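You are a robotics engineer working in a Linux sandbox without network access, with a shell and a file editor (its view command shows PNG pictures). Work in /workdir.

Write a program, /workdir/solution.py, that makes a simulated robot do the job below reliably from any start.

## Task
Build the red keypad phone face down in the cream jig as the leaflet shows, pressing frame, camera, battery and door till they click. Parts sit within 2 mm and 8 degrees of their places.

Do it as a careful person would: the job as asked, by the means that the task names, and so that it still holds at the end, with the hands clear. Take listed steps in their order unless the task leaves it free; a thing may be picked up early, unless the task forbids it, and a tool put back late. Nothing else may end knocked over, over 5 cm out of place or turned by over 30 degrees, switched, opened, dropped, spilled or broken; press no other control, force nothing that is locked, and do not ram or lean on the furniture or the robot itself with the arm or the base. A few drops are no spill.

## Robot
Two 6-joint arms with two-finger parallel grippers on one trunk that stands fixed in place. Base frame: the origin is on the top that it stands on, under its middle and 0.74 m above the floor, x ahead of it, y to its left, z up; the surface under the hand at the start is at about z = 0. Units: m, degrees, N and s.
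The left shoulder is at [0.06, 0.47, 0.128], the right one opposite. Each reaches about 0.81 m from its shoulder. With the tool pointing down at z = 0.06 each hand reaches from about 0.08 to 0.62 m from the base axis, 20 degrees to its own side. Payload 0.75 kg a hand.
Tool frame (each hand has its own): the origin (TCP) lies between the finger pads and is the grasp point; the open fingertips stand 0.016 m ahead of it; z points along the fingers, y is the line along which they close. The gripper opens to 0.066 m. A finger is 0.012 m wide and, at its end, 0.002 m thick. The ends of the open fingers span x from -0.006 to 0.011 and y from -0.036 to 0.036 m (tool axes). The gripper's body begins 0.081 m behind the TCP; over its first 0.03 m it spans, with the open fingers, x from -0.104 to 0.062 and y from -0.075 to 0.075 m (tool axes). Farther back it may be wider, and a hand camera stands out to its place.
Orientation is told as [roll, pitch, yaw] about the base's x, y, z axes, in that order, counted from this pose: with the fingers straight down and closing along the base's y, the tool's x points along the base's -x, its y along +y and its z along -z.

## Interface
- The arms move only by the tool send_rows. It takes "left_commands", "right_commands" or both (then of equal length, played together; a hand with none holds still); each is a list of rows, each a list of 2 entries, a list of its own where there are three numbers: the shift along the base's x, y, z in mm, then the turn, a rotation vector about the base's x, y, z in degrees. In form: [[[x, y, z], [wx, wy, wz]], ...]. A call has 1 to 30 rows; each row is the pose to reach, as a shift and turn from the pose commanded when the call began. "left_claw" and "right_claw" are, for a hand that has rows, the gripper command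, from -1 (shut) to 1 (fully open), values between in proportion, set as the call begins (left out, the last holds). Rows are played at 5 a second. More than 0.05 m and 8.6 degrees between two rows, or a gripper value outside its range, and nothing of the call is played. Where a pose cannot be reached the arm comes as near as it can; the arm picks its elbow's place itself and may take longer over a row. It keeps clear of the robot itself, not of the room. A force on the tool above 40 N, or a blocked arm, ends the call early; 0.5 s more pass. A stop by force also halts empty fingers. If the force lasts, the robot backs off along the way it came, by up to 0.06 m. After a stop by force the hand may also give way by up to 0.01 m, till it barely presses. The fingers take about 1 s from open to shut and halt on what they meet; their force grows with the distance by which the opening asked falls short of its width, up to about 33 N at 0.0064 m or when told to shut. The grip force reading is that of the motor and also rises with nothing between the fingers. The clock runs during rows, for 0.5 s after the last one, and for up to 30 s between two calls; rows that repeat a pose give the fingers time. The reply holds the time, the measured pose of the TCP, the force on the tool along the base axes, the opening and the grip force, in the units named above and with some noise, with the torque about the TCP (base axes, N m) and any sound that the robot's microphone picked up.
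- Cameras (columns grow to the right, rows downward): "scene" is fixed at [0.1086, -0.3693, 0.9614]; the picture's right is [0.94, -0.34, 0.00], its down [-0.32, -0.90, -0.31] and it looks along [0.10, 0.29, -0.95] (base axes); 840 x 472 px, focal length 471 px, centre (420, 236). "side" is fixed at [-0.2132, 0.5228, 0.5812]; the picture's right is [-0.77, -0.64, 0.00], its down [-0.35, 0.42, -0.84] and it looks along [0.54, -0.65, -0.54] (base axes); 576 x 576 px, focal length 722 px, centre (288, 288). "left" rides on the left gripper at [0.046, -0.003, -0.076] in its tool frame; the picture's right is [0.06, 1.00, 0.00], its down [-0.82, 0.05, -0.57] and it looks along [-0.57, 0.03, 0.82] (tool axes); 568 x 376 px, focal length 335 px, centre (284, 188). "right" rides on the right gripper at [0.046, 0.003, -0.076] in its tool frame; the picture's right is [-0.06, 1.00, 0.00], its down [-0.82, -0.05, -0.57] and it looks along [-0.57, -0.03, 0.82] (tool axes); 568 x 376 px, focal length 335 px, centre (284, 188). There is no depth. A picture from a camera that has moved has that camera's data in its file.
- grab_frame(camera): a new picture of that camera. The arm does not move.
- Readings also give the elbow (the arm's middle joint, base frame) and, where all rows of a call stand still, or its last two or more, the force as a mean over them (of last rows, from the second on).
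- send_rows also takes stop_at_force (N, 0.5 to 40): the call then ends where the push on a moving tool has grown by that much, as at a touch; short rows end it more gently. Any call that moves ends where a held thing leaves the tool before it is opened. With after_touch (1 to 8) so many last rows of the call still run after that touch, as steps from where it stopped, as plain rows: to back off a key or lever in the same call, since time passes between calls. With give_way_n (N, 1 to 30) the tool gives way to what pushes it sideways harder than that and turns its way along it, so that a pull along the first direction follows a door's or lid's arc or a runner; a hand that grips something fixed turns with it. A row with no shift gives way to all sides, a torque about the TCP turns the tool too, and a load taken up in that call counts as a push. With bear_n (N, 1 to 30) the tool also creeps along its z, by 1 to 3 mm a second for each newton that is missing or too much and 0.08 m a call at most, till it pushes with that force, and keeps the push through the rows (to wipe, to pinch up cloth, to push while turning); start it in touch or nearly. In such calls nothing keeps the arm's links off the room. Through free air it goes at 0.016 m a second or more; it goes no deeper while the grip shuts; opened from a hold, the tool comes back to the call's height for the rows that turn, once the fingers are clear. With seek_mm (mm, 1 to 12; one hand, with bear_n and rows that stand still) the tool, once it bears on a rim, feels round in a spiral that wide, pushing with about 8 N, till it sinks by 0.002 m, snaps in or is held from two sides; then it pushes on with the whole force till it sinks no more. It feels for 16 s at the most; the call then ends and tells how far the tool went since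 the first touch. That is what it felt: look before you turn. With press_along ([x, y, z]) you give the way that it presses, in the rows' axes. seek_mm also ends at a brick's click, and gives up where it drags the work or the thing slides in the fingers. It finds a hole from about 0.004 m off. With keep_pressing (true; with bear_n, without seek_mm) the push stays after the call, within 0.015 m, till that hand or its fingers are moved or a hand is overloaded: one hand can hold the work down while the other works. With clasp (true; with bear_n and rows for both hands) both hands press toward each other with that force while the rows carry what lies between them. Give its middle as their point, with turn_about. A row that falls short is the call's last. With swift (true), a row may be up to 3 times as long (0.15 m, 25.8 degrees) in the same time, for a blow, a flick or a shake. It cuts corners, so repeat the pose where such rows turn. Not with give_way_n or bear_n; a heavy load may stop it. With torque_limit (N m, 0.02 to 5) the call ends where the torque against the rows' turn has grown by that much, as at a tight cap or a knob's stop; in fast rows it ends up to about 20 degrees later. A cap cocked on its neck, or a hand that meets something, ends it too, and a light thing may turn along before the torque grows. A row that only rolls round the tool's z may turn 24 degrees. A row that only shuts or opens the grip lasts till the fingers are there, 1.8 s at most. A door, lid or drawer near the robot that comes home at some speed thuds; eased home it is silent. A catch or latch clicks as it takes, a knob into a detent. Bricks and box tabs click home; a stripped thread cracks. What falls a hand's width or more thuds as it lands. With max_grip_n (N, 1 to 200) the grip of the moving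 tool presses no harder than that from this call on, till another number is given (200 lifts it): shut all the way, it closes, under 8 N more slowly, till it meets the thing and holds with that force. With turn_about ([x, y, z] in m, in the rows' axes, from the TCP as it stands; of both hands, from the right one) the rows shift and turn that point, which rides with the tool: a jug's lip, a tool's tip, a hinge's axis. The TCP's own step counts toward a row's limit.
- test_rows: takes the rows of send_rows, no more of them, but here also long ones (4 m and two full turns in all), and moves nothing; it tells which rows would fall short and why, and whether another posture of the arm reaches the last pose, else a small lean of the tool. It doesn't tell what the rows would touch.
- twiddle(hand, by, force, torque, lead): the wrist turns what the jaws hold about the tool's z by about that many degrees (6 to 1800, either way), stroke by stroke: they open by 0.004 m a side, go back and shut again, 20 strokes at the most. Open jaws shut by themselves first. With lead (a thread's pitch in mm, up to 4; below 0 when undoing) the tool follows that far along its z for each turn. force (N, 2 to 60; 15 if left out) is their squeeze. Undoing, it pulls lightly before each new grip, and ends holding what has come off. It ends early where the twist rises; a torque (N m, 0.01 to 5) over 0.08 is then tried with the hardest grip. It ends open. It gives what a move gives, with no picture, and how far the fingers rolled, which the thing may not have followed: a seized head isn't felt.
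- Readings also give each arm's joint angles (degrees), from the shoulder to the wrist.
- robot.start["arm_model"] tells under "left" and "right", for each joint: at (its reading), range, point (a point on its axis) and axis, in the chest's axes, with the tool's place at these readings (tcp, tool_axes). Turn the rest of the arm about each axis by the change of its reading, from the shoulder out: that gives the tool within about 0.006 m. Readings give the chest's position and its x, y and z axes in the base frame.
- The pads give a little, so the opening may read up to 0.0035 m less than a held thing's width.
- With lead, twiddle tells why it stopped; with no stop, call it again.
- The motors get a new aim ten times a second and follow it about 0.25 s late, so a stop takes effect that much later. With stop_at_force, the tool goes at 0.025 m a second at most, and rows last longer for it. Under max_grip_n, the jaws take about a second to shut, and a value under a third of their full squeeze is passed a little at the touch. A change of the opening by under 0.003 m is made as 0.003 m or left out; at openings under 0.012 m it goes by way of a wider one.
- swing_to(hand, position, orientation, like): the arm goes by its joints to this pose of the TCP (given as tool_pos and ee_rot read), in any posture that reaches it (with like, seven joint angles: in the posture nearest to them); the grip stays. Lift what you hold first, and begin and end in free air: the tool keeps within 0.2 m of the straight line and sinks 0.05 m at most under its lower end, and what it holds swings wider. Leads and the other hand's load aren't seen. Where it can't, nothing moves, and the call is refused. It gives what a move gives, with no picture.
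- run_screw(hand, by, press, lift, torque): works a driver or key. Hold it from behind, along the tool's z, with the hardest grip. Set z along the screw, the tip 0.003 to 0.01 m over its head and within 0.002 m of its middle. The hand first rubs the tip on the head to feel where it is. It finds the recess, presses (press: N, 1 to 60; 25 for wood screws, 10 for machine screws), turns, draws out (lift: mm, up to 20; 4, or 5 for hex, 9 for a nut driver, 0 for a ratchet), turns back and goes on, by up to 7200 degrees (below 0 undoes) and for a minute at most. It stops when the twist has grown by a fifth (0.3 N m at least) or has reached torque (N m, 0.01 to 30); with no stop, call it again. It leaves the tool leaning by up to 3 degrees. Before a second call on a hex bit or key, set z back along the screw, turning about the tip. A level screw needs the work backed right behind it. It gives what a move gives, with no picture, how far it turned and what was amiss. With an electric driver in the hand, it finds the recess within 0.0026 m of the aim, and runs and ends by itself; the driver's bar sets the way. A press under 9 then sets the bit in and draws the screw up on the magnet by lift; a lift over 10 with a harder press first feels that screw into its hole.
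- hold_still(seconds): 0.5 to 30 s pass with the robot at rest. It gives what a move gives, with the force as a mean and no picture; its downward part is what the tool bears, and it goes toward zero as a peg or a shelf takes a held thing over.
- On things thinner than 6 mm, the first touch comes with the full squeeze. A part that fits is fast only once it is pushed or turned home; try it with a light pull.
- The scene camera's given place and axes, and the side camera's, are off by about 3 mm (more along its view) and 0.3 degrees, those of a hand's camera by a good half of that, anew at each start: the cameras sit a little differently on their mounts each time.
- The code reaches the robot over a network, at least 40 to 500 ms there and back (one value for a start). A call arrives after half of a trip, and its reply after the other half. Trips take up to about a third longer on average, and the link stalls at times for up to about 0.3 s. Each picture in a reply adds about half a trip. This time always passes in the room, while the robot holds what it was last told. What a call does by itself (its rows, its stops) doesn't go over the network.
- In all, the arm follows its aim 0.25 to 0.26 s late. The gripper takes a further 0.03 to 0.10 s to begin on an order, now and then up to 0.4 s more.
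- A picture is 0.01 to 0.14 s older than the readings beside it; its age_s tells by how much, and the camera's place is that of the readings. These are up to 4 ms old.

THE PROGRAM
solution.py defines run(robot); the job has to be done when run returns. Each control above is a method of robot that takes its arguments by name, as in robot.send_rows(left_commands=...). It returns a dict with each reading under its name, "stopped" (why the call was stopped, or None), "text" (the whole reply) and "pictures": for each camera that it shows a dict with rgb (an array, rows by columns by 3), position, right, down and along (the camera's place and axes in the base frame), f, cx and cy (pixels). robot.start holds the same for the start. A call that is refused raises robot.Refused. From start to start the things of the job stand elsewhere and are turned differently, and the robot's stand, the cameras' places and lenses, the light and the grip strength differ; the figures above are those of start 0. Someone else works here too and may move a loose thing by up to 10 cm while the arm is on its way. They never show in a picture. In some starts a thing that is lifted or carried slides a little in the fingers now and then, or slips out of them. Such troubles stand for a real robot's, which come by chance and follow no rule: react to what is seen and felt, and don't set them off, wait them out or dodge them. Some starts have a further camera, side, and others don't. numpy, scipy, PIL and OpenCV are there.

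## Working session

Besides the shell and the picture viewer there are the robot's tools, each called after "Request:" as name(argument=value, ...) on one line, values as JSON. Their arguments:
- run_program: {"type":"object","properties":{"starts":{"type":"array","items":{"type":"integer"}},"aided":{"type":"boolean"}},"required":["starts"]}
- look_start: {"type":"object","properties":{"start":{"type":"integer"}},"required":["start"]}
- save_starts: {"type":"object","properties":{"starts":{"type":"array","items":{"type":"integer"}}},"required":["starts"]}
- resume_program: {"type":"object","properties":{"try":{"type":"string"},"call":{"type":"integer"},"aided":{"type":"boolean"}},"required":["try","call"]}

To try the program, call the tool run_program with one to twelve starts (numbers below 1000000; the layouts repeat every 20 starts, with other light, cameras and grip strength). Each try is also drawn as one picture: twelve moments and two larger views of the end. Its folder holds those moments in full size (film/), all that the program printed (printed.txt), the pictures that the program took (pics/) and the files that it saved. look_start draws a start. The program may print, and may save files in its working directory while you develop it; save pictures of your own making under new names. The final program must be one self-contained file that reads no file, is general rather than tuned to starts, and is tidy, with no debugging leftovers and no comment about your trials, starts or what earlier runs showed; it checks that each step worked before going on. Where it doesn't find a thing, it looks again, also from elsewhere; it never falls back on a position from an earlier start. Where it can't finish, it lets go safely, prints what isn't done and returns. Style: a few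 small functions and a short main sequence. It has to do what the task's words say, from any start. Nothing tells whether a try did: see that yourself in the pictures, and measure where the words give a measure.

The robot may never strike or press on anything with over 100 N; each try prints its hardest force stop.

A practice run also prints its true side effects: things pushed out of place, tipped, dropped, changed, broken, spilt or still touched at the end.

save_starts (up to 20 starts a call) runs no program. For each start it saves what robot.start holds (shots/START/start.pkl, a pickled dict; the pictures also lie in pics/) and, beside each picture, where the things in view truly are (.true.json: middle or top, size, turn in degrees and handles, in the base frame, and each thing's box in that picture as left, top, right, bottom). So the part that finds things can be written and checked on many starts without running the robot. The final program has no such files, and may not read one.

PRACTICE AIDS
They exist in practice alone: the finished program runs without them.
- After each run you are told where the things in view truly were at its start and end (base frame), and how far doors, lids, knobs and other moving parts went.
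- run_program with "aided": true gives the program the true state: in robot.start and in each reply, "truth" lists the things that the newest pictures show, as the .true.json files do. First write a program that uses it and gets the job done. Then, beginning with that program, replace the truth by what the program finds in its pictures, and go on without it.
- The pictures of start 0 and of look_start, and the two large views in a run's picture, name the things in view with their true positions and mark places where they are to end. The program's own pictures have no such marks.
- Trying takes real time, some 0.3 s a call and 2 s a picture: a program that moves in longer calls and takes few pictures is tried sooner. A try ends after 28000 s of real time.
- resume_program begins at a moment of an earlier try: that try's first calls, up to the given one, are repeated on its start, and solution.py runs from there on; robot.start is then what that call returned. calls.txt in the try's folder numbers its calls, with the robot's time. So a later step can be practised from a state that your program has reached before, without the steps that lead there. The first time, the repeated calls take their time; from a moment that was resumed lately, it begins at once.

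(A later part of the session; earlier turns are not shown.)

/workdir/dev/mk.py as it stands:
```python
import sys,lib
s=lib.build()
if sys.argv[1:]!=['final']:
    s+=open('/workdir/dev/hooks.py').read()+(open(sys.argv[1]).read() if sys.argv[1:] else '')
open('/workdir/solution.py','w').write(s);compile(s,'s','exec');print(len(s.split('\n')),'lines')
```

Request:
run_program(starts=[225,226,227,228], aided=true)

```text
start 225: the program ran to its end; ended at 340 s after 212 calls; force stops 0; side effects: none; picture: runs/068_start225/film.png
truly, at the start (base frame, m): front housing middle [0.232, 0.215, 0.02], turned -89.0 degrees; rubber keymat middle [0.31, 0.253, 0.018], turned -89.0 degrees; display module middle [0.311, 0.177, 0.018], turned -89.0 degrees; earpiece middle [0.25, -0.12, 0.018], turned -107.0 degrees; microphone middle [0.236, -0.168, 0.018], turned -107.0 degrees; keypad circuit board middle [0.39, 0.217, 0.017], turned -89.0 degrees; loudspeaker middle [0.321, -0.142, 0.018], turned -107.0 degrees; vibration motor middle [0.305, -0.195, 0.018], turned -107.0 degrees; sim card middle [0.29, -0.243, 0.016], turned -107.0 degrees; middle frame middle [0.353, 0.044, 0.005], turned -89.0 degrees; camera module middle [0.221, -0.216, 0.019], turned -107.0 degrees; keypad battery middle [0.381, -0.213, 0.019], turned -107.0 degrees; battery door middle [0.441, 0.045, 0.004], turned -107.0 degrees; small parts rest middle [0.314, -0.192, 0.008], turned -107.0 degrees; housing parts rest middle [0.312, 0.216, 0.008], turned -89.0 degrees; keypad phone leaflet middle [0.603, 0.031, 0.133], turned -87.0 degrees
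truly, at the end (base frame, m): front housing middle [0.26, 0.01, 0.016], turned -90.0 degrees; rubber keymat middle [0.26, 0.033, 0.015], turned -90.0 degrees; display module middle [0.311, 0.177, 0.018], turned -89.0 degrees; earpiece middle [0.25, -0.12, 0.018], turned -107.0 degrees; microphone middle [0.236, -0.168, 0.018], turned -107.0 degrees; keypad circuit board middle [0.39, 0.217, 0.017], turned -89.0 degrees; loudspeaker middle [0.321, -0.142, 0.018], turned -107.0 degrees; vibration motor middle [0.305, -0.195, 0.018], turned -107.0 degrees; sim card middle [0.29, -0.243, 0.016], turned -107.0 degrees; middle frame middle [0.353, 0.044, 0.005], turned -89.0 degrees; camera module middle [0.221, -0.216, 0.019], turned -107.0 degrees; keypad battery middle [0.381, -0.213, 0.019], turned -107.0 degrees; battery door middle [0.441, 0.045, 0.004], turned -107.0 degrees; charge indicator middle [0.235, 0.365, 0.014], turned -90.0 degrees; torch module middle [0.29, 0.365, 0.014], turned -90.0 degrees; spring plate middle [0.24, 0.46, 0.018], turned -90.0 degrees

start 226: the program ran to its end; ended at 631 s after 315 calls; force stops 0; side effects: none; picture: runs/068_start226/film.png
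truly, at the start (base frame, m): front housing middle [0.121, 0.141, 0.02], turned -76.0 degrees; rubber keymat middle [0.188, 0.196, 0.018], turned -76.0 degrees; display module middle [0.206, 0.122, 0.018], turned -76.0 degrees; keypad circuit board middle [0.274, 0.179, 0.017], turned -76.0 degrees; loudspeaker middle [0.238, -0.225, 0.018], turned -94.0 degrees; sim card middle [0.231, -0.33, 0.016], turned -94.0 degrees; middle frame middle [0.302, -0.076, 0.005], turned -108.0 degrees; keypad battery middle [0.312, -0.28, 0.019], turned -94.0 degrees; battery door middle [0.394, -0.005, 0.004], turned -87.0 degrees; housing parts rest middle [0.199, 0.16, 0.008], turned -76.0 degrees; keypad phone leaflet middle [0.567, -0.096, 0.133], turned -93.0 degrees; small parts rest middle [0.243, -0.275, 0.008], turned -94.0 degrees; port cover middle [0.345, 0.315, 0.02], turned -90.0 degrees; button cap middle [0.29, 0.315, 0.015], turned -90.0 degrees; torch module middle [0.24, 0.315, 0.014], turned -90.0 degrees; charge indicator middle [0.185, 0.315, 0.014], turned -90.0 degrees
truly, at the end (base frame, m): front housing middle [0.21, -0.04, 0.016], turned -90.0 degrees; rubber keymat middle [0.188, 0.196, 0.018], turned -76.0 degrees; display module middle [0.206, 0.122, 0.018], turned -76.0 degrees; earpiece middle [0.164, -0.22, 0.018], turned -94.0 degrees; keypad circuit board middle [0.274, 0.179, 0.017], turned -76.0 degrees; loudspeaker middle [0.238, -0.225, 0.018], turned -94.0 degrees; vibration motor middle [0.234, -0.28, 0.018], turned -94.0 degrees; sim card middle [0.231, -0.33, 0.016], turned -94.0 degrees; middle frame middle [0.21, -0.04, 0.02], turned -90.0 degrees; keypad battery middle [0.313, -0.28, 0.019], turned -94.0 degrees; battery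 door middle [0.394, -0.005, 0.004], turned -87.0 degrees; copper contact plate middle [0.268, 0.41, 0.021], turned -90.0 degrees; spring plate middle [0.19, 0.41, 0.018], turned -90.0 degrees; circuit parts rest middle [0.268, 0.375, 0.008], turned -90.0 degrees; torch module middle [0.24, 0.315, 0.014], turned -90.0 degrees; charging board middle [0.346, 0.41, 0.021], turned -90.0 degrees

start 227: the program ran to its end; ended at 637 s after 353 calls; force stops 0; side effects: none; picture: runs/068_start227/film.png
truly, at the start (base frame, m): front housing middle [0.167, 0.167, 0.02], turned -78.0 degrees; rubber keymat middle [0.236, 0.219, 0.018], turned -78.0 degrees; display module middle [0.252, 0.145, 0.018], turned -78.0 degrees; keypad circuit board middle [0.322, 0.199, 0.017], turned -78.0 degrees; loudspeaker middle [0.224, -0.166, 0.018], turned -58.0 degrees; sim card middle [0.279, -0.256, 0.016], turned -58.0 degrees; middle frame middle [0.343, 0.004, 0.005], turned -106.0 degrees; keypad battery middle [0.317, -0.168, 0.019], turned -58.0 degrees; battery door middle [0.429, 0.021, 0.004], turned -89.0 degrees; housing parts rest middle [0.246, 0.183, 0.008], turned -78.0 degrees; small parts rest middle [0.257, -0.204, 0.008], turned -58.0 degrees; button cap middle [0.34, 0.365, 0.015], turned -90.0 degrees; torch module middle [0.29, 0.365, 0.014], turned -90.0 degrees; keypad phone leaflet middle [0.587, 0.017, 0.133], turned -86.0 degrees; port cover middle [0.395, 0.365, 0.02], turned -90.0 degrees; charge indicator middle [0.235, 0.365, 0.014], turned -90.0 degrees
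truly, at the end (base frame, m): front housing middle [0.26, 0.01, 0.016], turned -90.0 degrees; rubber keymat middle [0.236, 0.219, 0.018], turned -78.0 degrees; display module middle [0.252, 0.145, 0.018], turned -78.0 degrees; keypad circuit board middle [0.322, 0.199, 0.017], turned -78.0 degrees; loudspeaker middle [0.223, -0.165, 0.018], turned -58.0 degrees; vibration motor middle [0.252, -0.212, 0.018], turned -58.0 degrees; sim card middle [0.26, 0.01, 0.022], turned -90.0 degrees; middle frame middle [0.26, 0.01, 0.02], turned -90.0 degrees; camera module middle [0.213, -0.289, 0.019], turned -58.0 degrees; keypad battery middle [0.316, -0.167, 0.019], turned -59.0 degrees; battery door middle [0.429, 0.021, 0.004], turned -89.0 degrees; charge indicator middle [0.235, 0.365, 0.014], turned -90.0 degrees; torch module middle [0.29, 0.365, 0.014], turned -90.0 degrees; spring plate middle [0.24, 0.46, 0.018], turned -90.0 degrees; copper contact plate middle [0.318, 0.46, 0.021], turned -90.0 degrees; button cap middle [0.34, 0.365, 0.015], turned -90.0 degrees

start 228: the program ran to its end; ended at 558 s after 260 calls; force stops 0; side effects: none; picture: runs/068_start228/film.png
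truly, at the start (base frame, m): front housing middle [0.233, 0.127, 0.02], turned -91.0 degrees; rubber keymat middle [0.312, 0.163, 0.018], turned -91.0 degrees; display module middle [0.31, 0.087, 0.018], turned -91.0 degrees; earpiece middle [0.162, -0.256, 0.018], turned -100.0 degrees; microphone middle [0.154, -0.305, 0.018], turned -100.0 degrees; keypad circuit board middle [0.391, 0.124, 0.017], turned -91.0 degrees; loudspeaker middle [0.235, -0.268, 0.018], turned -100.0 degrees; vibration motor middle [0.226, -0.322, 0.018], turned -100.0 degrees; sim card middle [0.217, -0.372, 0.016], turned -100.0 degrees; middle frame middle [0.348, -0.065, 0.005], turned 99.0 degrees; camera module middle [0.145, -0.354, 0.019], turned -100.0 degrees; keypad battery middle [0.303, -0.33, 0.019], turned -100.0 degrees; battery door middle [0.091, -0.108, 0.004], turned -65.0 degrees; housing parts rest middle [0.313, 0.126, 0.008], turned -91.0 degrees; keypad phone leaflet middle [0.559, 0.013, 0.133], turned -91.0 degrees; small parts rest middle [0.234, -0.319, 0.008], turned -100.0 degrees
truly, at the end (base frame, m): front housing middle [0.26, -0.09, 0.016], turned -90.0 degrees; rubber keymat middle [0.312, 0.163, 0.018], turned -91.0 degrees; display module middle [0.31, 0.087, 0.018], turned -91.0 degrees; earpiece middle [0.162, -0.256, 0.018], turned -100.0 degrees; microphone middle [0.154, -0.305, 0.018], turned -100.0 degrees; keypad circuit board middle [0.391, 0.124, 0.017], turned -91.0 degrees; loudspeaker middle [0.235, -0.268, 0.018], turned -100.0 degrees; vibration motor middle [0.226, -0.322, 0.018], turned -100.0 degrees; sim card middle [0.217, -0.372, 0.016], turned -100.0 degrees; middle frame middle [0.26, -0.09, 0.02], turned -90.0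 degrees; camera module middle [0.145, -0.354, 0.019], turned -100.0 degrees; keypad battery middle [0.26, -0.09, 0.025], turned -90.0 degrees; battery door middle [0.091, -0.108, 0.004], turned -65.0 degrees; spring plate middle [0.24, 0.36, 0.018], turned -90.0 degrees; copper contact plate middle [0.318, 0.36, 0.021], turned -90.0 degrees; small parts rest middle [0.234, -0.319, 0.008], turned -100.0 degrees
```

```bash
cd /workdir; cp dev/final_a.py solution.py; for s in 225 226 227 228; do echo "== $s"; grep -c . runs/068_start$s/printed.txt; grep -B6 -A200 'DISPLACED\|Traceback' runs/068_start$s/printed.txt | grep -v "settle\|   rec\|   tri" | cut -c1-190; done
```

```text
== 225
66
 located #93 front housing left [268.08  13.55  11.78 -89.87] true [260.  10.  12.  19. -90.   0.]
 picked #101 width 47.4 force 11.6 hold [ 0.2   0.   -1.18  0.   -0.04  0.  ]
DISPLACED [248.   4.  14.  23. -80.   1.]
 located #114 keymat left [316.68 256.2   16.13 -89.29] true [310. 253.  16.  19. -89.   0.]
 picked #118 width 35.7 force 7.3 hold [-0.28 -0.    0.84  0.    0.21  0.  ]
Setback with the keymat: the phone is not to be seen in its place
 inspect #130 miss 21.84 0.07 1.00 [  6.5  -12.31   9.75] true [248.   4.  14.  23. -80.   1.]
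 inspect #132 miss 21.74 0.05 1.00 [  6.46 -12.27   9.69] true [248.   4.  14.  23. -80.   1.]
 located #137 front housing left [255.86   7.66  14.95 -80.18] true [248.   4.  14.  23. -80.   1.]
 picked #147 width 47.1 force 13.0 hold [ 2.08  0.    2.1   0.   -0.45  0.  ]
   aim #149 0.99 hold [ 2.29 -0.05  1.85 -1.72 -0.75 -0.35] on seat [ 0.44  0.34 16.03 -1.73 -0.31 -0.23] base [0. 0. 0.] true [260.  10.  27.  37. -90.   2.]
   aim #154 0.98 hold [ 2.26 -0.03  1.86 -1.92 -0.61 -0.32] on seat [-0.09  0.22  5.56 -0.23  0.21  0.17] base [0. 0. 0.] true [260.  10.  18.  25. -90.   0.]
 inspect #158 miss 0.34 0.98 0.98 [-0.03  0.23  0.11] true [260.  10.  12.  19. -90.   0.]
 press #168 height 0.09 F 3
 inspect #171 miss 0.46 0.98 0.98 [0.3  0.44 0.02] true [260.  10.  12.  19. -90.   0.]
FIT #171 t277 front housing
 located #176 keymat left [318.26 256.24  16.15 -89.82] true [312. 253.  16.  19. -90.   0.]
 picked #186 width 35.3 force 7.7 hold [0.05 0.   0.06 0.   0.04 0.  ]
   aim #188 0.87 hold [ 1.19  0.15  0.46  0.37 -0.5  -0.35] on seat [-0.09 -0.95 10.    0.29 -0.32 -0.62] base [0.22 0.43 0.01] true [259.  32.  23.  27. -90.   2.]
   aim #195 0.91 hold [ 1.12  0.17  0.58  0.68 -0.31 -0.29] on seat [ 0.04 -0.03  3.98  0.38  0.08  0.16] base [0.14 0.44 0.01] true [260.  32.  17.  21. -90.   1.]
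 inspect #199 miss 0.24 0.97 0.97 [ 0.2  -0.11  0.39] true [260.  32.  13.  17. -90.   0.]
 press #208 height -0.14 F 3
 inspect #210 miss 0.12 0.99 0.99 [ 0.03 -0.05  0.19] true [260.  33.  13.  17. -90.   0.]
FIT #210 t335 keymat
calls 212 sim 339.6 real 391 cpu 22 fitted 3                                                                                                                                                  
== 226
99
 located #141 front housing left [208.77 -46.31  11.83 -90.33] true [210. -40.  12.  19. -90.   0.]
 picked #149 width 47.6 force 12.7 hold [ 1.7   0.   -0.23  0.   -0.3   0.  ]
DISPLACED [203. -41.  12.  23. -88.   4.]
 located #172 camera right [ 153.47 -326.33   15.91  -95.8 ] true [ 157. -320.   16.   22.  -94.    0.]
 picked #178 width 8.4 force 8.0 hold [ -1.1    0.     0.27   0.    -0.28 180.  ]
Setback with the camera: the phone is not to be seen in its place
 inspect #190 miss 9.74 0.22 1.00 [-0.46 -7.69  2.11] true [203. -41.  12.  23. -88.   4.]
 inspect #192 miss 9.74 0.26 0.98 [-0.48 -7.7   2.11] true [203. -41.  12.  23. -88.   4.]
 located #199 front housing left [201.16 -47.05  13.19 -88.31] true [203. -41.  12.  23. -88.   4.]
 picked #207 width 47.6 force 12.0 hold [1.68 0.   0.76 0.   2.68 0.  ]
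   aim #209 0.96 hold [ 1.67 -0.38  0.94 -3.21  2.34  0.01] on seat [-0.4   0.67 15.79 -3.25 -0.22  0.41] base [0. 0. 0.] true [211. -40.  26.  37. -90.   4.]
   aim #214 0.96 hold [ 1.58 -0.44  1.12 -3.78  2.37  0.04] on seat [-0.18  0.23  4.56 -0.58  0.01  0.04] base [0. 0. 0.] true [211. -41.  16.  24. -90.   1.]
 inspect #219 miss 1.10 1.00 1.00 [-1.1   0.06  0.24] true [210. -40.  12.  19. -90.   0.]
   drag [-0.07 -1.1 ] 12 [-0.87 -1.89  0.07]
 press #241 height -0.83 F 3
 inspect #243 miss 0.73 0.96 0.96 [-0.73 -0.51  0.16] true [210. -40.  12.  19. -90.   0.]
 press #250 height -0.32 F 3
 inspect #252 miss 1.52 0.95 0.95 [-1.52 -0.51  0.2 ] true [210. -40.  12.  19. -90.   0.]
   drag [ 0.5  -1.52] 11 [ 1.01 -0.96  0.21]
 press #270 height -0.56 F 3
 inspect #272 miss 0.68 0.98 0.98 [-0.68  0.27  0.17] true [210. -40.  12.  19. -90.   0.]
 press #279 height -0.42 F 3
 inspect #281 miss 1.41 0.98 0.98 [-1.41  0.09  0.17] true [210. -40.  12.  19. -90.   0.]
FIT #281 t562 front housing
 located #288 camera right [ 154.54 -325.66   16.52  -95.79] true [ 158. -319.   16.   22.  -95.    0.]
 picked #293 width 8.0 force 21.3 hold [ -0.13  -0.     0.68   0.    -0.04 180.  ]
   aim #295 0.71 hold [  -0.33    0.04    0.71    0.03   -0.04 -180.  ] on seat [ 3.03 -2.34  9.36 -0.27 -0.64  0.2 ] base [-0.38  0.19  0.36] true [208. -84.  30.  36. -89.   2.]
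   aim #298 0.92 hold [  -0.21    0.13    0.74    0.1    -0.03 -180.  ] on seat [-0.16  0.01  2.95  0.22 -0.28 -0.1 ] base [-0.33  0.24  0.37] true [211. -81.  24.  30. -89.   1.]
 inspect #302 miss 0.17 0.55 0.55 [-0.09  0.18  0.  ] true [211. -81.  23.  28. -90.   0.]
   ! #309 send_rows None ['heard: snap']
 press #311 height -0.54 F 8
 inspect #313 miss 0.38 0.66 0.64 [ 0.38  0.02 -0.84] true [211. -82.  21.  27. -90.   0.]
FIT #313 t626 camera
calls 315 sim 631.2 real 680 cpu 26 fitted 4                                                                                                                                                  
== 227
111
 located #137 front housing left [252.36  14.54  11.81 -91.04] true [260.  10.  12.  19. -90.   0.]
 picked #146 width 47.5 force 12.6 hold [ 2.81  0.   -0.5   0.    0.    0.  ]
DISPLACED [263.  10.  12.  23. -90.   4.]
 located #160 SIM card right [ 274.22 -251.57   17.18  -57.78] true [ 279. -256.   16.   17.  -58.    0.]
 picked #165 width 14.5 force 7.0 hold [ -0.03   0.     0.58   0.     0.02 180.  ]
Setback with the SIM card: the phone is not to be seen in its place
 inspect #179 miss 4.16 0.56 0.97 [-0.36  3.83  0.33] true [263.  10.  12.  23. -90.   4.]
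 inspect #181 miss 4.18 0.56 0.97 [-0.34  3.83  0.35] true [263.  10.  12.  23. -90.   4.]
   drag [-3.83 -0.38] 2 [-3.19 -0.36 -1.71]
 press #190 height -0.44 F 3
 inspect #192 miss 0.85 0.97 0.97 [ 0.27  0.71 -0.14] true [260.  10.  12.  19. -90.   0.]
 press #198 height -0.61 F 3
 inspect #200 miss 0.80 0.98 0.98 [ 0.56  0.67 -0.13] true [260.  10.  12.  19. -90.   0.]
FIT #200 t340 front housing
 located #205 SIM card right [ 274.53 -250.89   16.83  -58.31] true [ 279. -255.   16.   17.  -59.    0.]
 picked #209 width 14.5 force 4.9 hold [ -1.25   0.     0.76   0.    -0.09 180.  ]
   ! #210 send_rows stopped in row 7 (right hand): the held thing left the tool; the commanded pose is now the measured one ['stopped in row 7 (right hand): the held thing left the tool; the
Setback with the SIM card: stopped in row 7 (right hand): the held thing left the tool; the commanded pose is now the measured one
 located #227 SIM card right [ 291.04 -181.9     9.    -34.33] true [ 297. -186.    8.    9.  -35.  180.]
Setback with the SIM card: the arm does not follow
 located #244 SIM card right [ 291.13 -181.57    8.69  -34.04] true [ 297. -186.    8.    9.  -35.  180.]
   drag [-22.94  26.43] 23 [-24.35  26.61   0.55]
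 shoved #277 SIM card [ 265.91 -155.42    8.69  -34.04]
 located #282 SIM card right [ 266.39 -155.19    8.93  -37.22] true [ 272. -159.    8.    9.  -38.  180.]
Setback with the SIM card: it lay upside down
 located #317 SIM card right [187.47  35.23   0.79  17.25] true [195.  32.   0.   1.  17.   0.]
 picked #328 width 14.5 force 6.7 hold [ -1.26  -0.    -0.07   0.     0.06 180.  ]
   aim #330 1.00 hold [  0.05  -0.03  -0.06  -0.04   0.06 179.93] on seat [-0.17  0.43  8.24 -0.37 -0.05 -0.16] base [0.48 0.35 0.17] true [261.  10.  30.  31. -90.   0.]
   aim #335 0.97 hold [  0.06  -0.04  -0.08  -0.05  -0.07 179.92] on seat [ 0.1   0.06  1.7   0.01  0.05 -0.29] base [0.55 0.34 0.16] true [260.   9.  23.  24. -90.   0.]
 inspect #339 miss 0.12 1.00 1.00 [ 0.04  0.05 -0.31] true [260.  10.  21.  22. -90.   0.]
 press #349 height -0.35 F 3
 inspect #351 miss 0.17 1.00 1.00 [-0.17  0.   -0.32] true [260.  10.  21.  22. -90.   0.]
FIT #351 t632 SIM card
calls 353 sim 637.2 real 751 cpu 74 fitted 4                                                                                                                                                  
== 228
87
 located #163 front housing right [262.18 -95.36  12.57 -90.82] true [260. -90.  12.  19. -90.   0.]
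 picked #173 width 47.6 force 12.9 hold [  2.    -0.     0.11   0.     0.11 180.  ]
DISPLACED [264. -95.  15.  22. -93.   0.]
Setback with the battery: the phone is not to be seen in its place
 inspect #187 miss 6.80 0.37 0.80 [ 4.88  4.   -2.87] true [264. -95.  15.  22. -93.   0.]
 inspect #189 miss 6.80 0.38 0.78 [ 4.91  4.   -2.86] true [264. -95.  15.  22. -93.   0.]
 located #199 front housing right [ 266.14 -100.72   15.85  -93.77] true [264. -95.  15.  22. -93.   0.]
 picked #208 width 47.6 force 12.5 hold [  2.59   0.     3.29   0.     0.58 180.  ]
   aim #210 0.76 hold [   2.87   -0.22    3.08    0.13    0.29 -179.68] on seat [ 0.42  0.86 17.21  0.12 -0.27  0.24] base [0. 0. 0.] true [261. -90.  28.  37. -90.   0.]
   aim #215 0.74 hold [   2.91   -0.23    2.99    0.18    0.37 -179.64] on seat [ 0.6   0.14  7.69  0.05 -0.18 -0.11] base [0. 0. 0.] true [260. -90.  19.  27. -90.   0.]
   aim #220 0.71 hold [   2.91   -0.24    3.      0.2     0.36 -179.65] on seat [-0.54 -0.2   6.4   0.24 -0.03 -0.11] base [0. 0. 0.] true [260. -89.  17.  26. -90.   1.]
   aim #228 0.73 hold [   2.91   -0.24    3.      0.21    0.36 -179.66] on seat [ 0.28  0.11  6.61  0.17 -0.22 -0.11] base [0. 0. 0.] true [260. -90.  18.  26. -90.   0.]
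 inspect #232 miss 0.37 0.77 0.77 [-0.37  0.04 -0.11] true [260. -90.  12.  19. -90.   0.]
 press #239 height 0.74 F 3
 inspect #242 miss 0.49 0.85 0.85 [ 0.49 -0.01 -0.12] true [260. -90.  12.  19. -90.   0.]
FIT #242 t523 front housing
 inspect #245 miss 0.13 1.00 1.00 [ 0.13 -0.01 -0.16] true [260. -91.  24.  29. -90.   0.]
   ! #254 send_rows None ['heard: snap']
 press #256 height -0.40 F 8
 inspect #258 miss 0.28 1.00 1.00 [-0.28 -0.   -0.34] true [260. -90.  23.  28. -90.   0.]
FIT #258 t552 battery
calls 260 sim 557.5 real 640 cpu 76 fitted 4                                                                                                                                                  
```

```bash
cd /workdir/dev; python mk.py final; cp ../solution.py final_b.py; diff final_a.py final_b.py; awk 'length>120' ../solution.py; python -m pyflakes ../solution.py 2>&1 | head
```

```text
1351 lines
306a307
>         self.alarms = 0                  # how often the phone under it was missed
354a356,369
> def joined(parts):
>     """The housing and the parts that follow it, as one thing."""
>     phone = copy.copy(parts[0])
>     for part in parts[1:]:
>         T = inv(phone.built) @ part.built
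>         bare = phone.edges[~covered(T, part.size, phone.edges[:, :3])]
>         phone.edges = phone.marks = np.vstack([bare, moved(part.edges, T)])
>         if covered(T, part.size, (0, 0, 0)):
>             phone.top = T[2, 3] + part.top
>         if part.size[0] > 100:
>             phone.colour, phone.spots = part.colour, carry(T, part.spots)
>     return phone
> 
> 
845a861
>         self.adrift = False              # whether the last look missed the phone in its place
921c937,938
<         boxes = [(jig, self.jig.size, JIG_TOP), (jig, phone, (jig @ part.built)[2, 3] + part.rim)]
---
>         boxes = [(jig, self.jig.size, JIG_TOP)]
>         boxes += [(jig, phone, (jig @ part.built)[2, 3] + part.rim)] if part in self.parts else []
1135,1136c1152,1153
<         arm, fitted = self.busy, [p for p in self.parts if p.fitted]
<         jig, spread, seen = arm.jig, (.7, .7, .4, .2, .2, .25), {}
---
>         arm, fitted = self.busy, [p for p in self.parts if p.fitted and part.base is not self.jig]
>         jig, spread, seen, shown = arm.jig, (.7, .7, .4, .2, .2, .25), {}, []
1142a1160,1163
>                 shown += [sighting] if rank and sighting.shown > .05 else []
>         if any(s.shown > .2 for s in shown) and all(s.score < .45 for s in shown) and part.alarms < 2:
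>             part.alarms, self.adrift = part.alarms + 1, True
>             raise Setback("the phone is not to be seen in its place")
1265a1287,1296
>     def reseat(self, part):
>         """Puts a held part back, and the phone between the jig's corners if it has left them."""
>         on_it = self.held is None and self.on_phone(part)
>         phone = joined([p for p in self.parts if p.long and (p.fitted or p is part and on_it)])
>         if self.held is not None:
>             self.put_down(self.taken)
>         arm, clicks, self.adrift, phone.pose = self.busy, self.busy.clicks, False, self.busy.jig
>         self.fit(phone)
>         self.parts[0].offset, self.use(arm).clicks = phone.offset, clicks
> 
1275a1307,1308
>                     if self.adrift:
>                         self.reseat(part)
python3.13: No module named pyflakes
```

Request:
run_program(starts=[314,336,337])

```text
start 314: the program ran to its end; ended at 1061 s after 632 calls; force stops 0; side effects: none; picture: runs/069_start314/film.png
truly, at the start (base frame, m): front housing middle [0.244, 0.222, 0.02], turned -97.0 degrees; rubber keymat middle [0.327, 0.249, 0.018], turned -97.0 degrees; display module middle [0.317, 0.173, 0.018], turned -97.0 degrees; earpiece middle [0.268, -0.142, 0.018], turned -106.0 degrees; keypad circuit board middle [0.401, 0.202, 0.017], turned -97.0 degrees; loudspeaker middle [0.339, -0.162, 0.018], turned -106.0 degrees; vibration motor middle [0.324, -0.215, 0.018], turned -106.0 degrees; sim card middle [0.31, -0.263, 0.016], turned -106.0 degrees; middle frame middle [0.127, -0.154, 0.005], turned 99.0 degrees; camera module middle [0.241, -0.238, 0.019], turned -106.0 degrees; keypad battery middle [0.4, -0.232, 0.019], turned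 -106.0 degrees; battery door middle [0.364, 0.023, 0.004], turned -65.0 degrees; housing parts rest middle [0.324, 0.212, 0.008], turned -97.0 degrees; small parts rest middle [0.333, -0.212, 0.008], turned -106.0 degrees; keypad phone leaflet middle [0.605, 0.081, 0.133], turned -93.0 degrees; button cap middle [0.34, 0.365, 0.015], turned -90.0 degrees
truly, at the end (base frame, m): front housing middle [0.26, 0.01, 0.016], turned -90.0 degrees; rubber keymat middle [0.259, 0.031, 0.015], turned -90.0 degrees; display module middle [0.259, -0.013, 0.015], turned -90.0 degrees; earpiece middle [0.26, -0.04, 0.015], turned -90.0 degrees; keypad circuit board middle [0.26, 0.01, 0.018], turned -90.0 degrees; loudspeaker middle [0.251, 0.05, 0.024], turned -90.0 degrees; vibration motor middle [0.272, 0.051, 0.023], turned -90.0 degrees; sim card middle [0.26, 0.009, 0.022], turned -90.0 degrees; middle frame middle [0.26, 0.01, 0.02], turned -90.0 degrees; camera module middle [0.26, -0.032, 0.024], turned -90.0 degrees; keypad battery middle [0.26, 0.01, 0.025], turned -90.0 degrees; battery door middle [0.26, 0.01, 0.025], turned -90.0 degrees; charge indicator middle [0.235, 0.365, 0.014], turned -90.0 degrees; torch module middle [0.29, 0.365, 0.014], turned -90.0 degrees; spring plate middle [0.24, 0.46, 0.018], turned -90.0 degrees; copper contact plate middle [0.318, 0.46, 0.021], turned -90.0 degrees
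The phone is built.

start 336: the program ran to its end; ended at 1152 s after 630 calls; force stops 0; side effects: none; picture: runs/069_start336/film.png
truly, at the start (base frame, m): front housing middle [0.249, 0.158, 0.02], turned -98.0 degrees; rubber keymat middle [0.331, 0.183, 0.018], turned -98.0 degrees; display module middle [0.32, 0.108, 0.018], turned -98.0 degrees; keypad circuit board middle [0.405, 0.135, 0.017], turned -98.0 degrees; loudspeaker middle [0.354, -0.224, 0.018], turned -123.0 degrees; vibration motor middle [0.323, -0.27, 0.018], turned -123.0 degrees; sim card middle [0.296, -0.312, 0.016], turned -123.0 degrees; middle frame middle [0.357, -0.02, 0.005], turned -99.0 degrees; keypad battery middle [0.392, -0.308, 0.019], turned -123.0 degrees; battery door middle [0.451, -0.035, 0.004], turned 72.0 degrees; small parts rest middle [0.333, -0.27, 0.008], turned -123.0 degrees; housing parts rest middle [0.328, 0.147, 0.008], turned -98.0 degrees; button cap middle [0.34, 0.315, 0.015], turned -90.0 degrees; port cover middle [0.395, 0.315, 0.02], turned -90.0 degrees; torch module middle [0.29, 0.315, 0.014], turned -90.0 degrees; charge indicator middle [0.235, 0.315, 0.014], turned -90.0 degrees
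truly, at the end (base frame, m): front housing middle [0.26, -0.04, 0.016], turned -90.0 degrees; rubber keymat middle [0.26, -0.018, 0.015], turned -90.0 degrees; display module middle [0.26, -0.061, 0.015], turned -90.0 degrees; keypad circuit board middle [0.26, -0.04, 0.018], turned -90.0 degrees; loudspeaker middle [0.251, 0.001, 0.024], turned -88.0 degrees; sim card middle [0.26, -0.04, 0.022], turned -90.0 degrees; middle frame middle [0.26, -0.04, 0.02], turned -90.0 degrees; keypad battery middle [0.26, -0.04, 0.025], turned -90.0 degrees; battery door middle [0.26, -0.04, 0.025], turned -90.0 degrees; spring plate middle [0.24, 0.41, 0.018], turned -90.0 degrees; copper contact plate middle [0.318, 0.41, 0.021], turned -90.0 degrees; charge indicator middle [0.235, 0.315, 0.014], turned -90.0 degrees; torch module middle [0.29, 0.315, 0.014], turned -90.0 degrees; circuit parts rest middle [0.318, 0.375, 0.008], turned -90.0 degrees; button cap middle [0.34, 0.315, 0.015], turned -90.0 degrees; charging board middle [0.396, 0.41, 0.021], turned -90.0 degrees
The phone is built.

start 337: the program ran to its end; ended at 925 s after 562 calls; force stops 0; side effects: none; picture: runs/069_start337/film.png
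truly, at the start (base frame, m): front housing middle [0.138, 0.193, 0.02], turned -86.0 degrees; rubber keymat middle [0.214, 0.236, 0.018], turned -86.0 degrees; display module middle [0.219, 0.16, 0.018], turned -86.0 degrees; earpiece middle [0.29, -0.155, 0.018], turned -92.0 degrees; microphone middle [0.288, -0.205, 0.018], turned -92.0 degrees; keypad circuit board middle [0.296, 0.205, 0.017], turned -86.0 degrees; loudspeaker middle [0.364, -0.158, 0.018], turned -92.0 degrees; vibration motor middle [0.362, -0.213, 0.018], turned -92.0 degrees; sim card middle [0.361, -0.263, 0.016], turned -92.0 degrees; middle frame middle [0.156, -0.145, 0.005], turned 119.0 degrees; camera module middle [0.287, -0.255, 0.019], turned -92.0 degrees; keypad battery middle [0.44, -0.21, 0.019], turned -92.0 degrees; battery door middle [0.407, -0.003, 0.004], turned 105.0 degrees; housing parts rest middle [0.218, 0.199, 0.008], turned -86.0 degrees; keypad phone leaflet middle [0.59, 0.132, 0.133], turned -84.0 degrees; small parts rest middle [0.37, -0.208, 0.008], turned -92.0 degrees
truly, at the end (base frame, m): front housing middle [0.26, 0.01, 0.016], turned -90.0 degrees; rubber keymat middle [0.26, 0.031, 0.015], turned -90.0 degrees; display module middle [0.26, -0.013, 0.015], turned -90.0 degrees; keypad circuit board middle [0.261, 0.009, 0.018], turned -90.0 degrees; loudspeaker middle [0.251, 0.051, 0.024], turned -78.0 degrees; sim card middle [0.26, 0.009, 0.022], turned -90.0 degrees; middle frame middle [0.26, 0.01, 0.02], turned -90.0 degrees; keypad battery middle [0.26, 0.01, 0.025], turned -90.0 degrees; battery door middle [0.26, 0.01, 0.025], turned -90.0 degrees; charge indicator middle [0.235, 0.365, 0.014], turned -90.0 degrees; torch module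 middle [0.29, 0.365, 0.014], turned -90.0 degrees; spring plate middle [0.24, 0.46, 0.018], turned -90.0 degrees; copper contact plate middle [0.318, 0.46, 0.021], turned -90.0 degrees; circuit parts rest middle [0.318, 0.425, 0.008], turned -90.0 degrees; port cover middle [0.395, 0.365, 0.02], turned -90.0 degrees; charging board middle [0.396, 0.46, 0.021], turned -90.0 degrees
The phone is built.
```

```bash
cd /workdir; cmp solution.py dev/final_b.py && echo same; for d in runs/059_*; do echo $d $(ls -l --time-style=+%H:%M $d/state_* | awk '{print $6}' | sort | sed -n '1p;$p'); done
```

```text
same
runs/059_start100 14:09 14:23
runs/059_start101 14:09 14:27
runs/059_start102 14:09 14:25
runs/059_start103 14:09 14:26
runs/059_start104 14:09 14:22
runs/059_start105 14:10 14:20
runs/059_start106 14:09 14:25
runs/059_start107 14:09 14:24
runs/059_start108 14:10 14:22
runs/059_start109 14:09 14:25
runs/059_start110 14:09 14:29
runs/059_start111 14:09 14:20
```

Request:
run_program(starts=[338,339,340,341,342,343,344])

```text
start 338: the program ran to its end; ended at 1009 s after 612 calls; force stops 0; side effects: none; picture: runs/070_start338/film.png
truly, at the start (base frame, m): front housing middle [0.277, 0.087, 0.02], turned -94.0 degrees; rubber keymat middle [0.357, 0.119, 0.018], turned -94.0 degrees; display module middle [0.352, 0.043, 0.018], turned -94.0 degrees; keypad circuit board middle [0.435, 0.076, 0.017], turned -94.0 degrees; loudspeaker middle [0.328, -0.236, 0.018], turned -93.0 degrees; vibration motor middle [0.325, -0.291, 0.018], turned -93.0 degrees; sim card middle [0.322, -0.34, 0.016], turned -93.0 degrees; middle frame middle [0.104, -0.097, 0.005], turned 148.0 degrees; camera module middle [0.248, -0.331, 0.019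], turned -93.0 degrees; keypad battery middle [0.403, -0.29, 0.019], turned -93.0 degrees; battery door middle [0.411, -0.127, 0.004], turned -109.0 degrees; top cap middle [0.455, 0.51, 0.013], turned -90.0 degrees; bottom cap middle [0.365, 0.51, 0.005], turned -90.0 degrees; small parts rest middle [0.333, -0.286, 0.008], turned -93.0 degrees; charging board middle [0.396, 0.36, 0.021], turned -90.0 degrees; copper contact plate middle [0.318, 0.36, 0.021], turned -90.0 degrees
truly, at the end (base frame, m): front housing middle [0.26, -0.09, 0.016], turned -90.0 degrees; rubber keymat middle [0.26, -0.069, 0.015], turned -90.0 degrees; display module middle [0.259, -0.113, 0.015], turned -90.0 degrees; keypad circuit board middle [0.259, -0.09, 0.018], turned -90.0 degrees; loudspeaker middle [0.251, -0.05, 0.024], turned -89.0 degrees; vibration motor middle [0.271, -0.05, 0.023], turned -88.0 degrees; sim card middle [0.26, -0.091, 0.022], turned -90.0 degrees; middle frame middle [0.26, -0.09, 0.02], turned -90.0 degrees; camera module middle [0.26, -0.132, 0.024], turned -90.0 degrees; keypad battery middle [0.26, -0.09, 0.025], turned -90.0 degrees; battery door middle [0.26, -0.09, 0.025], turned -90.0 degrees; spring plate middle [0.24, 0.36, 0.018], turned -90.0 degrees; copper contact plate middle [0.318, 0.36, 0.021], turned -90.0 degrees; circuit parts rest middle [0.318, 0.325, 0.008], turned -90.0 degrees; charge indicator middle [0.235, 0.265, 0.014], turned -90.0 degrees; torch module middle [0.29, 0.265, 0.014], turned -90.0 degrees
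The phone is built.

start 339: the program ran to its end; ended at 1043 s after 595 calls; force stops 0; side effects: none; picture: runs/070_start339/film.png
truly, at the start (base frame, m): front housing middle [0.212, 0.222, 0.02], turned -88.0 degrees; rubber keymat middle [0.289, 0.261, 0.018], turned -88.0 degrees; display module middle [0.291, 0.185, 0.018], turned -88.0 degrees; earpiece middle [0.136, -0.147, 0.018], turned -88.0 degrees; microphone middle [0.137, -0.197, 0.018], turned -88.0 degrees; keypad circuit board middle [0.37, 0.227, 0.017], turned -88.0 degrees; loudspeaker middle [0.21, -0.145, 0.018], turned -88.0 degrees; vibration motor middle [0.212, -0.2, 0.018], turned -88.0 degrees; sim card middle [0.213, -0.25, 0.016], turned -88.0 degrees; middle frame middle [0.125, 0.023, 0.005], turned 60.0 degrees; camera module middle [0.139, -0.247, 0.019], turned -88.0 degrees; keypad battery middle [0.289, -0.192, 0.019], turned -88.0 degrees; battery door middle [0.362, -0.04, 0.004], turned -129.0 degrees; housing parts rest middle [0.292, 0.225, 0.008], turned -88.0 degrees; small parts rest middle [0.219, -0.194, 0.008], turned -88.0 degrees; keypad phone leaflet middle [0.564, 0.121, 0.133], turned -90.0 degrees
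truly, at the end (base frame, m): front housing middle [0.26, 0.01, 0.016], turned -90.0 degrees; rubber keymat middle [0.259, 0.032, 0.015], turned -90.0 degrees; display module middle [0.259, -0.012, 0.015], turned -90.0 degrees; earpiece middle [0.26, -0.04, 0.015], turned -90.0 degrees; keypad circuit board middle [0.259, 0.01, 0.018], turned -90.0 degrees; loudspeaker middle [0.251, 0.051, 0.024], turned -90.0 degrees; vibration motor middle [0.272, 0.05, 0.023], turned -91.0 degrees; sim card middle [0.26, 0.009, 0.022], turned -90.0 degrees; middle frame middle [0.26, 0.01, 0.02], turned -90.0 degrees; camera module middle [0.26, -0.032, 0.024], turned -90.0 degrees; keypad battery middle [0.26, 0.01, 0.025], turned -91.0 degrees; battery door middle [0.26, 0.01, 0.025], turned -90.0 degrees; charge indicator middle [0.235, 0.365, 0.014], turned -90.0 degrees; torch module middle [0.29, 0.365, 0.014], turned -90.0 degrees; spring plate middle [0.24, 0.46, 0.018], turned -90.0 degrees; copper contact plate middle [0.318, 0.46, 0.021], turned -90.0 degrees
The phone is built.

start 340: the program ran to its end; ended at 992 s after 569 calls; force stops 0; side effects: none; picture: runs/070_start340/film.png
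truly, at the start (base frame, m): front housing middle [0.211, 0.177, 0.02], turned -85.0 degrees; rubber keymat middle [0.285, 0.221, 0.018], turned -85.0 degrees; display module middle [0.292, 0.145, 0.018], turned -85.0 degrees; keypad circuit board middle [0.368, 0.191, 0.017], turned -85.0 degrees; loudspeaker middle [0.272, -0.111, 0.018], turned -71.0 degrees; vibration motor middle [0.29, -0.163, 0.018], turned -71.0 degrees; sim card middle [0.306, -0.21, 0.016], turned -71.0 degrees; middle frame middle [0.235, -0.363, 0.005], turned 177.0 degrees; keypad battery middle [0.362, -0.133, 0.019], turned -71.0 degrees; battery door middle [0.39, 0.03, 0.004], turned 2.0 degrees; housing parts rest middle [0.291, 0.184, 0.008], turned -85.0 degrees; small parts rest middle [0.296, -0.156, 0.008], turned -71.0 degrees; keypad phone leaflet middle [0.609, -0.037, 0.133], turned -88.0 degrees; port cover middle [0.395, 0.365, 0.02], turned -90.0 degrees; torch module middle [0.29, 0.365, 0.014], turned -90.0 degrees; circuit parts rest middle [0.318, 0.425, 0.008], turned -90.0 degrees
truly, at the end (base frame, m): front housing middle [0.26, 0.01, 0.016], turned -90.0 degrees; rubber keymat middle [0.26, 0.032, 0.015], turned -90.0 degrees; display module middle [0.259, -0.011, 0.015], turned -90.0 degrees; keypad circuit board middle [0.259, 0.011, 0.018], turned -90.0 degrees; loudspeaker middle [0.25, 0.051, 0.024], turned -90.0 degrees; sim card middle [0.26, 0.01, 0.022], turned -89.0 degrees; middle frame middle [0.26, 0.01, 0.02], turned -90.0 degrees; keypad battery middle [0.26, 0.01, 0.025], turned -90.0 degrees; battery door middle [0.26, 0.01, 0.025], turned -90.0 degrees; charge indicator middle [0.235, 0.365, 0.014], turned -90.0 degrees; torch module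 middle [0.29, 0.365, 0.014], turned -90.0 degrees; spring plate middle [0.24, 0.46, 0.018], turned -90.0 degrees; button cap middle [0.34, 0.365, 0.015], turned -90.0 degrees; copper contact plate middle [0.318, 0.46, 0.021], turned -90.0 degrees; circuit parts rest middle [0.318, 0.425, 0.008], turned -90.0 degrees; port cover middle [0.395, 0.365, 0.02], turned -90.0 degrees
The phone is built.

start 341: the program ran to its end; ended at 898 s after 574 calls; force stops 0; side effects: none; picture: runs/070_start341/film.png
truly, at the start (base frame, m): front housing middle [0.251, 0.195, 0.02], turned -91.0 degrees; rubber keymat middle [0.329, 0.231, 0.018], turned -91.0 degrees; display module middle [0.328, 0.155, 0.018], turned -91.0 degrees; earpiece middle [0.192, -0.112, 0.018], turned -113.0 degrees; microphone middle [0.172, -0.159, 0.018], turned -113.0 degrees; keypad circuit board middle [0.409, 0.193, 0.017], turned -91.0 degrees; loudspeaker middle [0.26, -0.141, 0.018], turned -113.0 degrees; vibration motor middle [0.239, -0.192, 0.018], turned -113.0 degrees; sim card middle [0.219, -0.238, 0.016], turned -113.0 degrees; middle frame middle [0.109, 0.086, 0.005], turned 160.0 degrees; camera module middle [0.153, -0.205, 0.019], turned -113.0 degrees; keypad battery middle [0.312, -0.218, 0.019], turned -113.0 degrees; battery door middle [0.383, 0.028, 0.004], turned -61.0 degrees; housing parts rest middle [0.331, 0.194, 0.008], turned -91.0 degrees; small parts rest middle [0.248, -0.19, 0.008], turned -113.0 degrees; keypad phone leaflet middle [0.583, 0.047, 0.133], turned -87.0 degrees
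truly, at the end (base frame, m): front housing middle [0.26, 0.011, 0.016], turned -90.0 degrees; rubber keymat middle [0.26, 0.033, 0.015], turned -90.0 degrees; display module middle [0.26, -0.011, 0.015], turned -90.0 degrees; keypad circuit board middle [0.26, 0.011, 0.018], turned -90.0 degrees; loudspeaker middle [0.251, 0.051, 0.024], turned -88.0 degrees; sim card middle [0.259, 0.01, 0.022], turned -90.0 degrees; middle frame middle [0.26, 0.011, 0.02], turned -90.0 degrees; battery door middle [0.26, 0.011, 0.025], turned -90.0 degrees; charge indicator middle [0.235, 0.365, 0.014], turned -90.0 degrees; torch module middle [0.29, 0.365, 0.014], turned -90.0 degrees; spring plate middle [0.24, 0.46, 0.018], turned -90.0 degrees; button cap middle [0.34, 0.365, 0.015], turned -90.0 degrees; copper contact plate middle [0.318, 0.46, 0.021], turned -90.0 degrees; circuit parts rest middle [0.318, 0.425, 0.008], turned -90.0 degrees; port cover middle [0.395, 0.365, 0.02], turned -90.0 degrees; charging board middle [0.396, 0.46, 0.021], turned -90.0 degrees
The phone is built.

start 342: the program ran to its end; ended at 1166 s after 578 calls; force stops 0; side effects: none; picture: runs/070_start342/film.png
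truly, at the start (base frame, m): front housing middle [0.307, 0.204, 0.02], turned -90.0 degrees; rubber keymat middle [0.385, 0.242, 0.018], turned -90.0 degrees; display module middle [0.386, 0.166, 0.018], turned -90.0 degrees; earpiece middle [0.14, -0.218, 0.018], turned -65.0 degrees; microphone middle [0.161, -0.263, 0.018], turned -65.0 degrees; keypad circuit board middle [0.465, 0.206, 0.017], turned -90.0 degrees; loudspeaker middle [0.207, -0.187, 0.018], turned -65.0 degrees; vibration motor middle [0.23, -0.236, 0.018], turned -65.0 degrees; sim card middle [0.251, -0.282, 0.016], turned -65.0 degrees; middle frame middle [0.182, -0.022, 0.005], turned 76.0 degrees; camera module middle [0.182, -0.309, 0.019], turned -65.0 degrees; keypad battery middle [0.298, -0.199, 0.019], turned -65.0 degrees; battery door middle [0.367, 0.013, 0.004], turned 82.0 degrees; housing parts rest middle [0.387, 0.205, 0.008], turned -90.0 degrees; small parts rest middle [0.235, -0.229, 0.008], turned -65.0 degrees; keypad phone leaflet middle [0.614, 0.046, 0.133], turned -90.0 degrees
truly, at the end (base frame, m): front housing middle [0.26, 0.01, 0.016], turned -90.0 degrees; rubber keymat middle [0.26, 0.033, 0.015], turned -90.0 degrees; display module middle [0.259, -0.012, 0.015], turned -90.0 degrees; earpiece middle [0.259, -0.039, 0.015], turned -90.0 degrees; microphone middle [0.259, 0.059, 0.015], turned -90.0 degrees; keypad circuit board middle [0.26, 0.01, 0.018], turned -90.0 degrees; loudspeaker middle [0.251, 0.051, 0.024], turned -89.0 degrees; vibration motor middle [0.272, 0.051, 0.023], turned -90.0 degrees; sim card middle [0.259, 0.01, 0.022], turned -90.0 degrees; middle frame middle [0.26, 0.01, 0.02], turned -90.0 degrees; camera module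 middle [0.259, -0.032, 0.024], turned -90.0 degrees; keypad battery middle [0.26, 0.01, 0.025], turned -90.0 degrees; battery door middle [0.26, 0.01, 0.025], turned -90.0 degrees; charge indicator middle [0.235, 0.365, 0.014], turned -90.0 degrees; torch module middle [0.29, 0.365, 0.014], turned -90.0 degrees; spring plate middle [0.24, 0.46, 0.018], turned -90.0 degrees
The phone is built.

start 343: the program ran to its end; ended at 823 s after 522 calls; force stops 0; side effects: none; picture: runs/070_start343/film.png
truly, at the start (base frame, m): front housing middle [0.122, 0.035, 0.02], turned -68.0 degrees; rubber keymat middle [0.181, 0.098, 0.018], turned -68.0 degrees; display module middle [0.209, 0.028, 0.018], turned -68.0 degrees; keypad circuit board middle [0.269, 0.093, 0.017], turned -68.0 degrees; loudspeaker middle [0.233, -0.276, 0.018], turned -97.0 degrees; sim card middle [0.221, -0.38, 0.016], turned -97.0 degrees; middle frame middle [0.103, -0.123, 0.005], turned 133.0 degrees; keypad battery middle [0.305, -0.334, 0.019], turned -97.0 degrees; battery door middle [0.436, -0.049, 0.004], turned -118.0 degrees; top cap middle [0.455, 0.51, 0.013], turned -90.0 degrees; bottom cap middle [0.365, 0.51, 0.005], turned -90.0 degrees; charging board middle [0.396, 0.36, 0.021], turned -90.0 degrees; copper contact plate middle [0.318, 0.36, 0.021], turned -90.0 degrees; power bank leaflet middle [0.619, 0.51, 0.133], turned -90.0 degrees; circuit parts rest middle [0.318, 0.325, 0.008], turned -90.0 degrees; small parts rest middle [0.235, -0.326, 0.008], turned -97.0 degrees
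truly, at the end (base frame, m): front housing middle [0.26, -0.09, 0.016], turned -90.0 degrees; rubber keymat middle [0.26, -0.068, 0.015], turned -90.0 degrees; display module middle [0.259, -0.112, 0.015], turned -90.0 degrees; keypad circuit board middle [0.26, -0.09, 0.018], turned -90.0 degrees; loudspeaker middle [0.25, -0.05, 0.024], turned -89.0 degrees; sim card middle [0.259, -0.091, 0.022], turned -90.0 degrees; middle frame middle [0.26, -0.09, 0.02], turned -90.0 degrees; keypad battery middle [0.26, -0.09, 0.025], turned -89.0 degrees; battery door middle [0.26, -0.09, 0.025], turned -90.0 degrees; spring plate middle [0.24, 0.36, 0.018], turned -90.0 degrees; copper contact plate middle [0.318, 0.36, 0.021], turned -90.0 degrees; small parts rest middle [0.235, -0.326, 0.008], turned -97.0 degrees; circuit parts rest middle [0.318, 0.325, 0.008], turned -90.0 degrees; charge indicator middle [0.235, 0.265, 0.014], turned -90.0 degrees; torch module middle [0.29, 0.265, 0.014], turned -90.0 degrees; charging board middle [0.396, 0.36, 0.021], turned -90.0 degrees
The phone is built.

start 344: the program ran to its end; ended at 898 s after 553 calls; force stops 0; side effects: none; picture: runs/070_start344/film.png
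truly, at the start (base frame, m): front housing middle [0.119, 0.138, 0.02], turned -97.0 degrees; rubber keymat middle [0.201, 0.165, 0.018], turned -97.0 degrees; display module middle [0.192, 0.09, 0.018], turned -97.0 degrees; earpiece middle [0.147, -0.182, 0.018], turned -99.0 degrees; keypad circuit board middle [0.276, 0.119, 0.017], turned -97.0 degrees; loudspeaker middle [0.22, -0.195, 0.018], turned -99.0 degrees; vibration motor middle [0.211, -0.249, 0.018], turned -99.0 degrees; sim card middle [0.203, -0.298, 0.016], turned -99.0 degrees; middle frame middle [0.368, -0.074, 0.005], turned 152.0 degrees; camera module middle [0.131, -0.281, 0.019], turned -99.0 degrees; keypad battery middle [0.289, -0.257, 0.019], turned -99.0 degrees; battery door middle [0.174, -0.037, 0.004], turned -96.0 degrees; housing parts rest middle [0.198, 0.128, 0.008], turned -97.0 degrees; small parts rest middle [0.22, -0.245, 0.008], turned -99.0 degrees; torch module middle [0.29, 0.265, 0.014], turned -90.0 degrees; button cap middle [0.34, 0.265, 0.015], turned -90.0 degrees
truly, at the end (base frame, m): front housing middle [0.26, -0.09, 0.016], turned -90.0 degrees; rubber keymat middle [0.26, -0.069, 0.015], turned -90.0 degrees; display module middle [0.26, -0.112, 0.015], turned -90.0 degrees; earpiece middle [0.26, -0.14, 0.015], turned -91.0 degrees; keypad circuit board middle [0.259, -0.091, 0.018], turned -90.0 degrees; loudspeaker middle [0.251, -0.05, 0.024], turned -89.0 degrees; vibration motor middle [0.272, -0.05, 0.023], turned -88.0 degrees; sim card middle [0.26, -0.091, 0.022], turned -90.0 degrees; middle frame middle [0.26, -0.09, 0.02], turned -90.0 degrees; camera module middle [0.26, -0.132, 0.024], turned -93.0 degrees; keypad battery middle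 [0.26, -0.09, 0.025], turned -90.0 degrees; battery door middle [0.26, -0.09, 0.025], turned -90.0 degrees; spring plate middle [0.24, 0.36, 0.018], turned -90.0 degrees; copper contact plate middle [0.318, 0.36, 0.021], turned -90.0 degrees; circuit parts rest middle [0.318, 0.325, 0.008], turned -90.0 degrees; charge indicator middle [0.235, 0.265, 0.014], turned -90.0 degrees
Setback with the circuit board: the fingers missed it
The phone is built.
```

```bash
cd /workdir; cmp solution.py dev/final_b.py && echo same
```

```text
same
```

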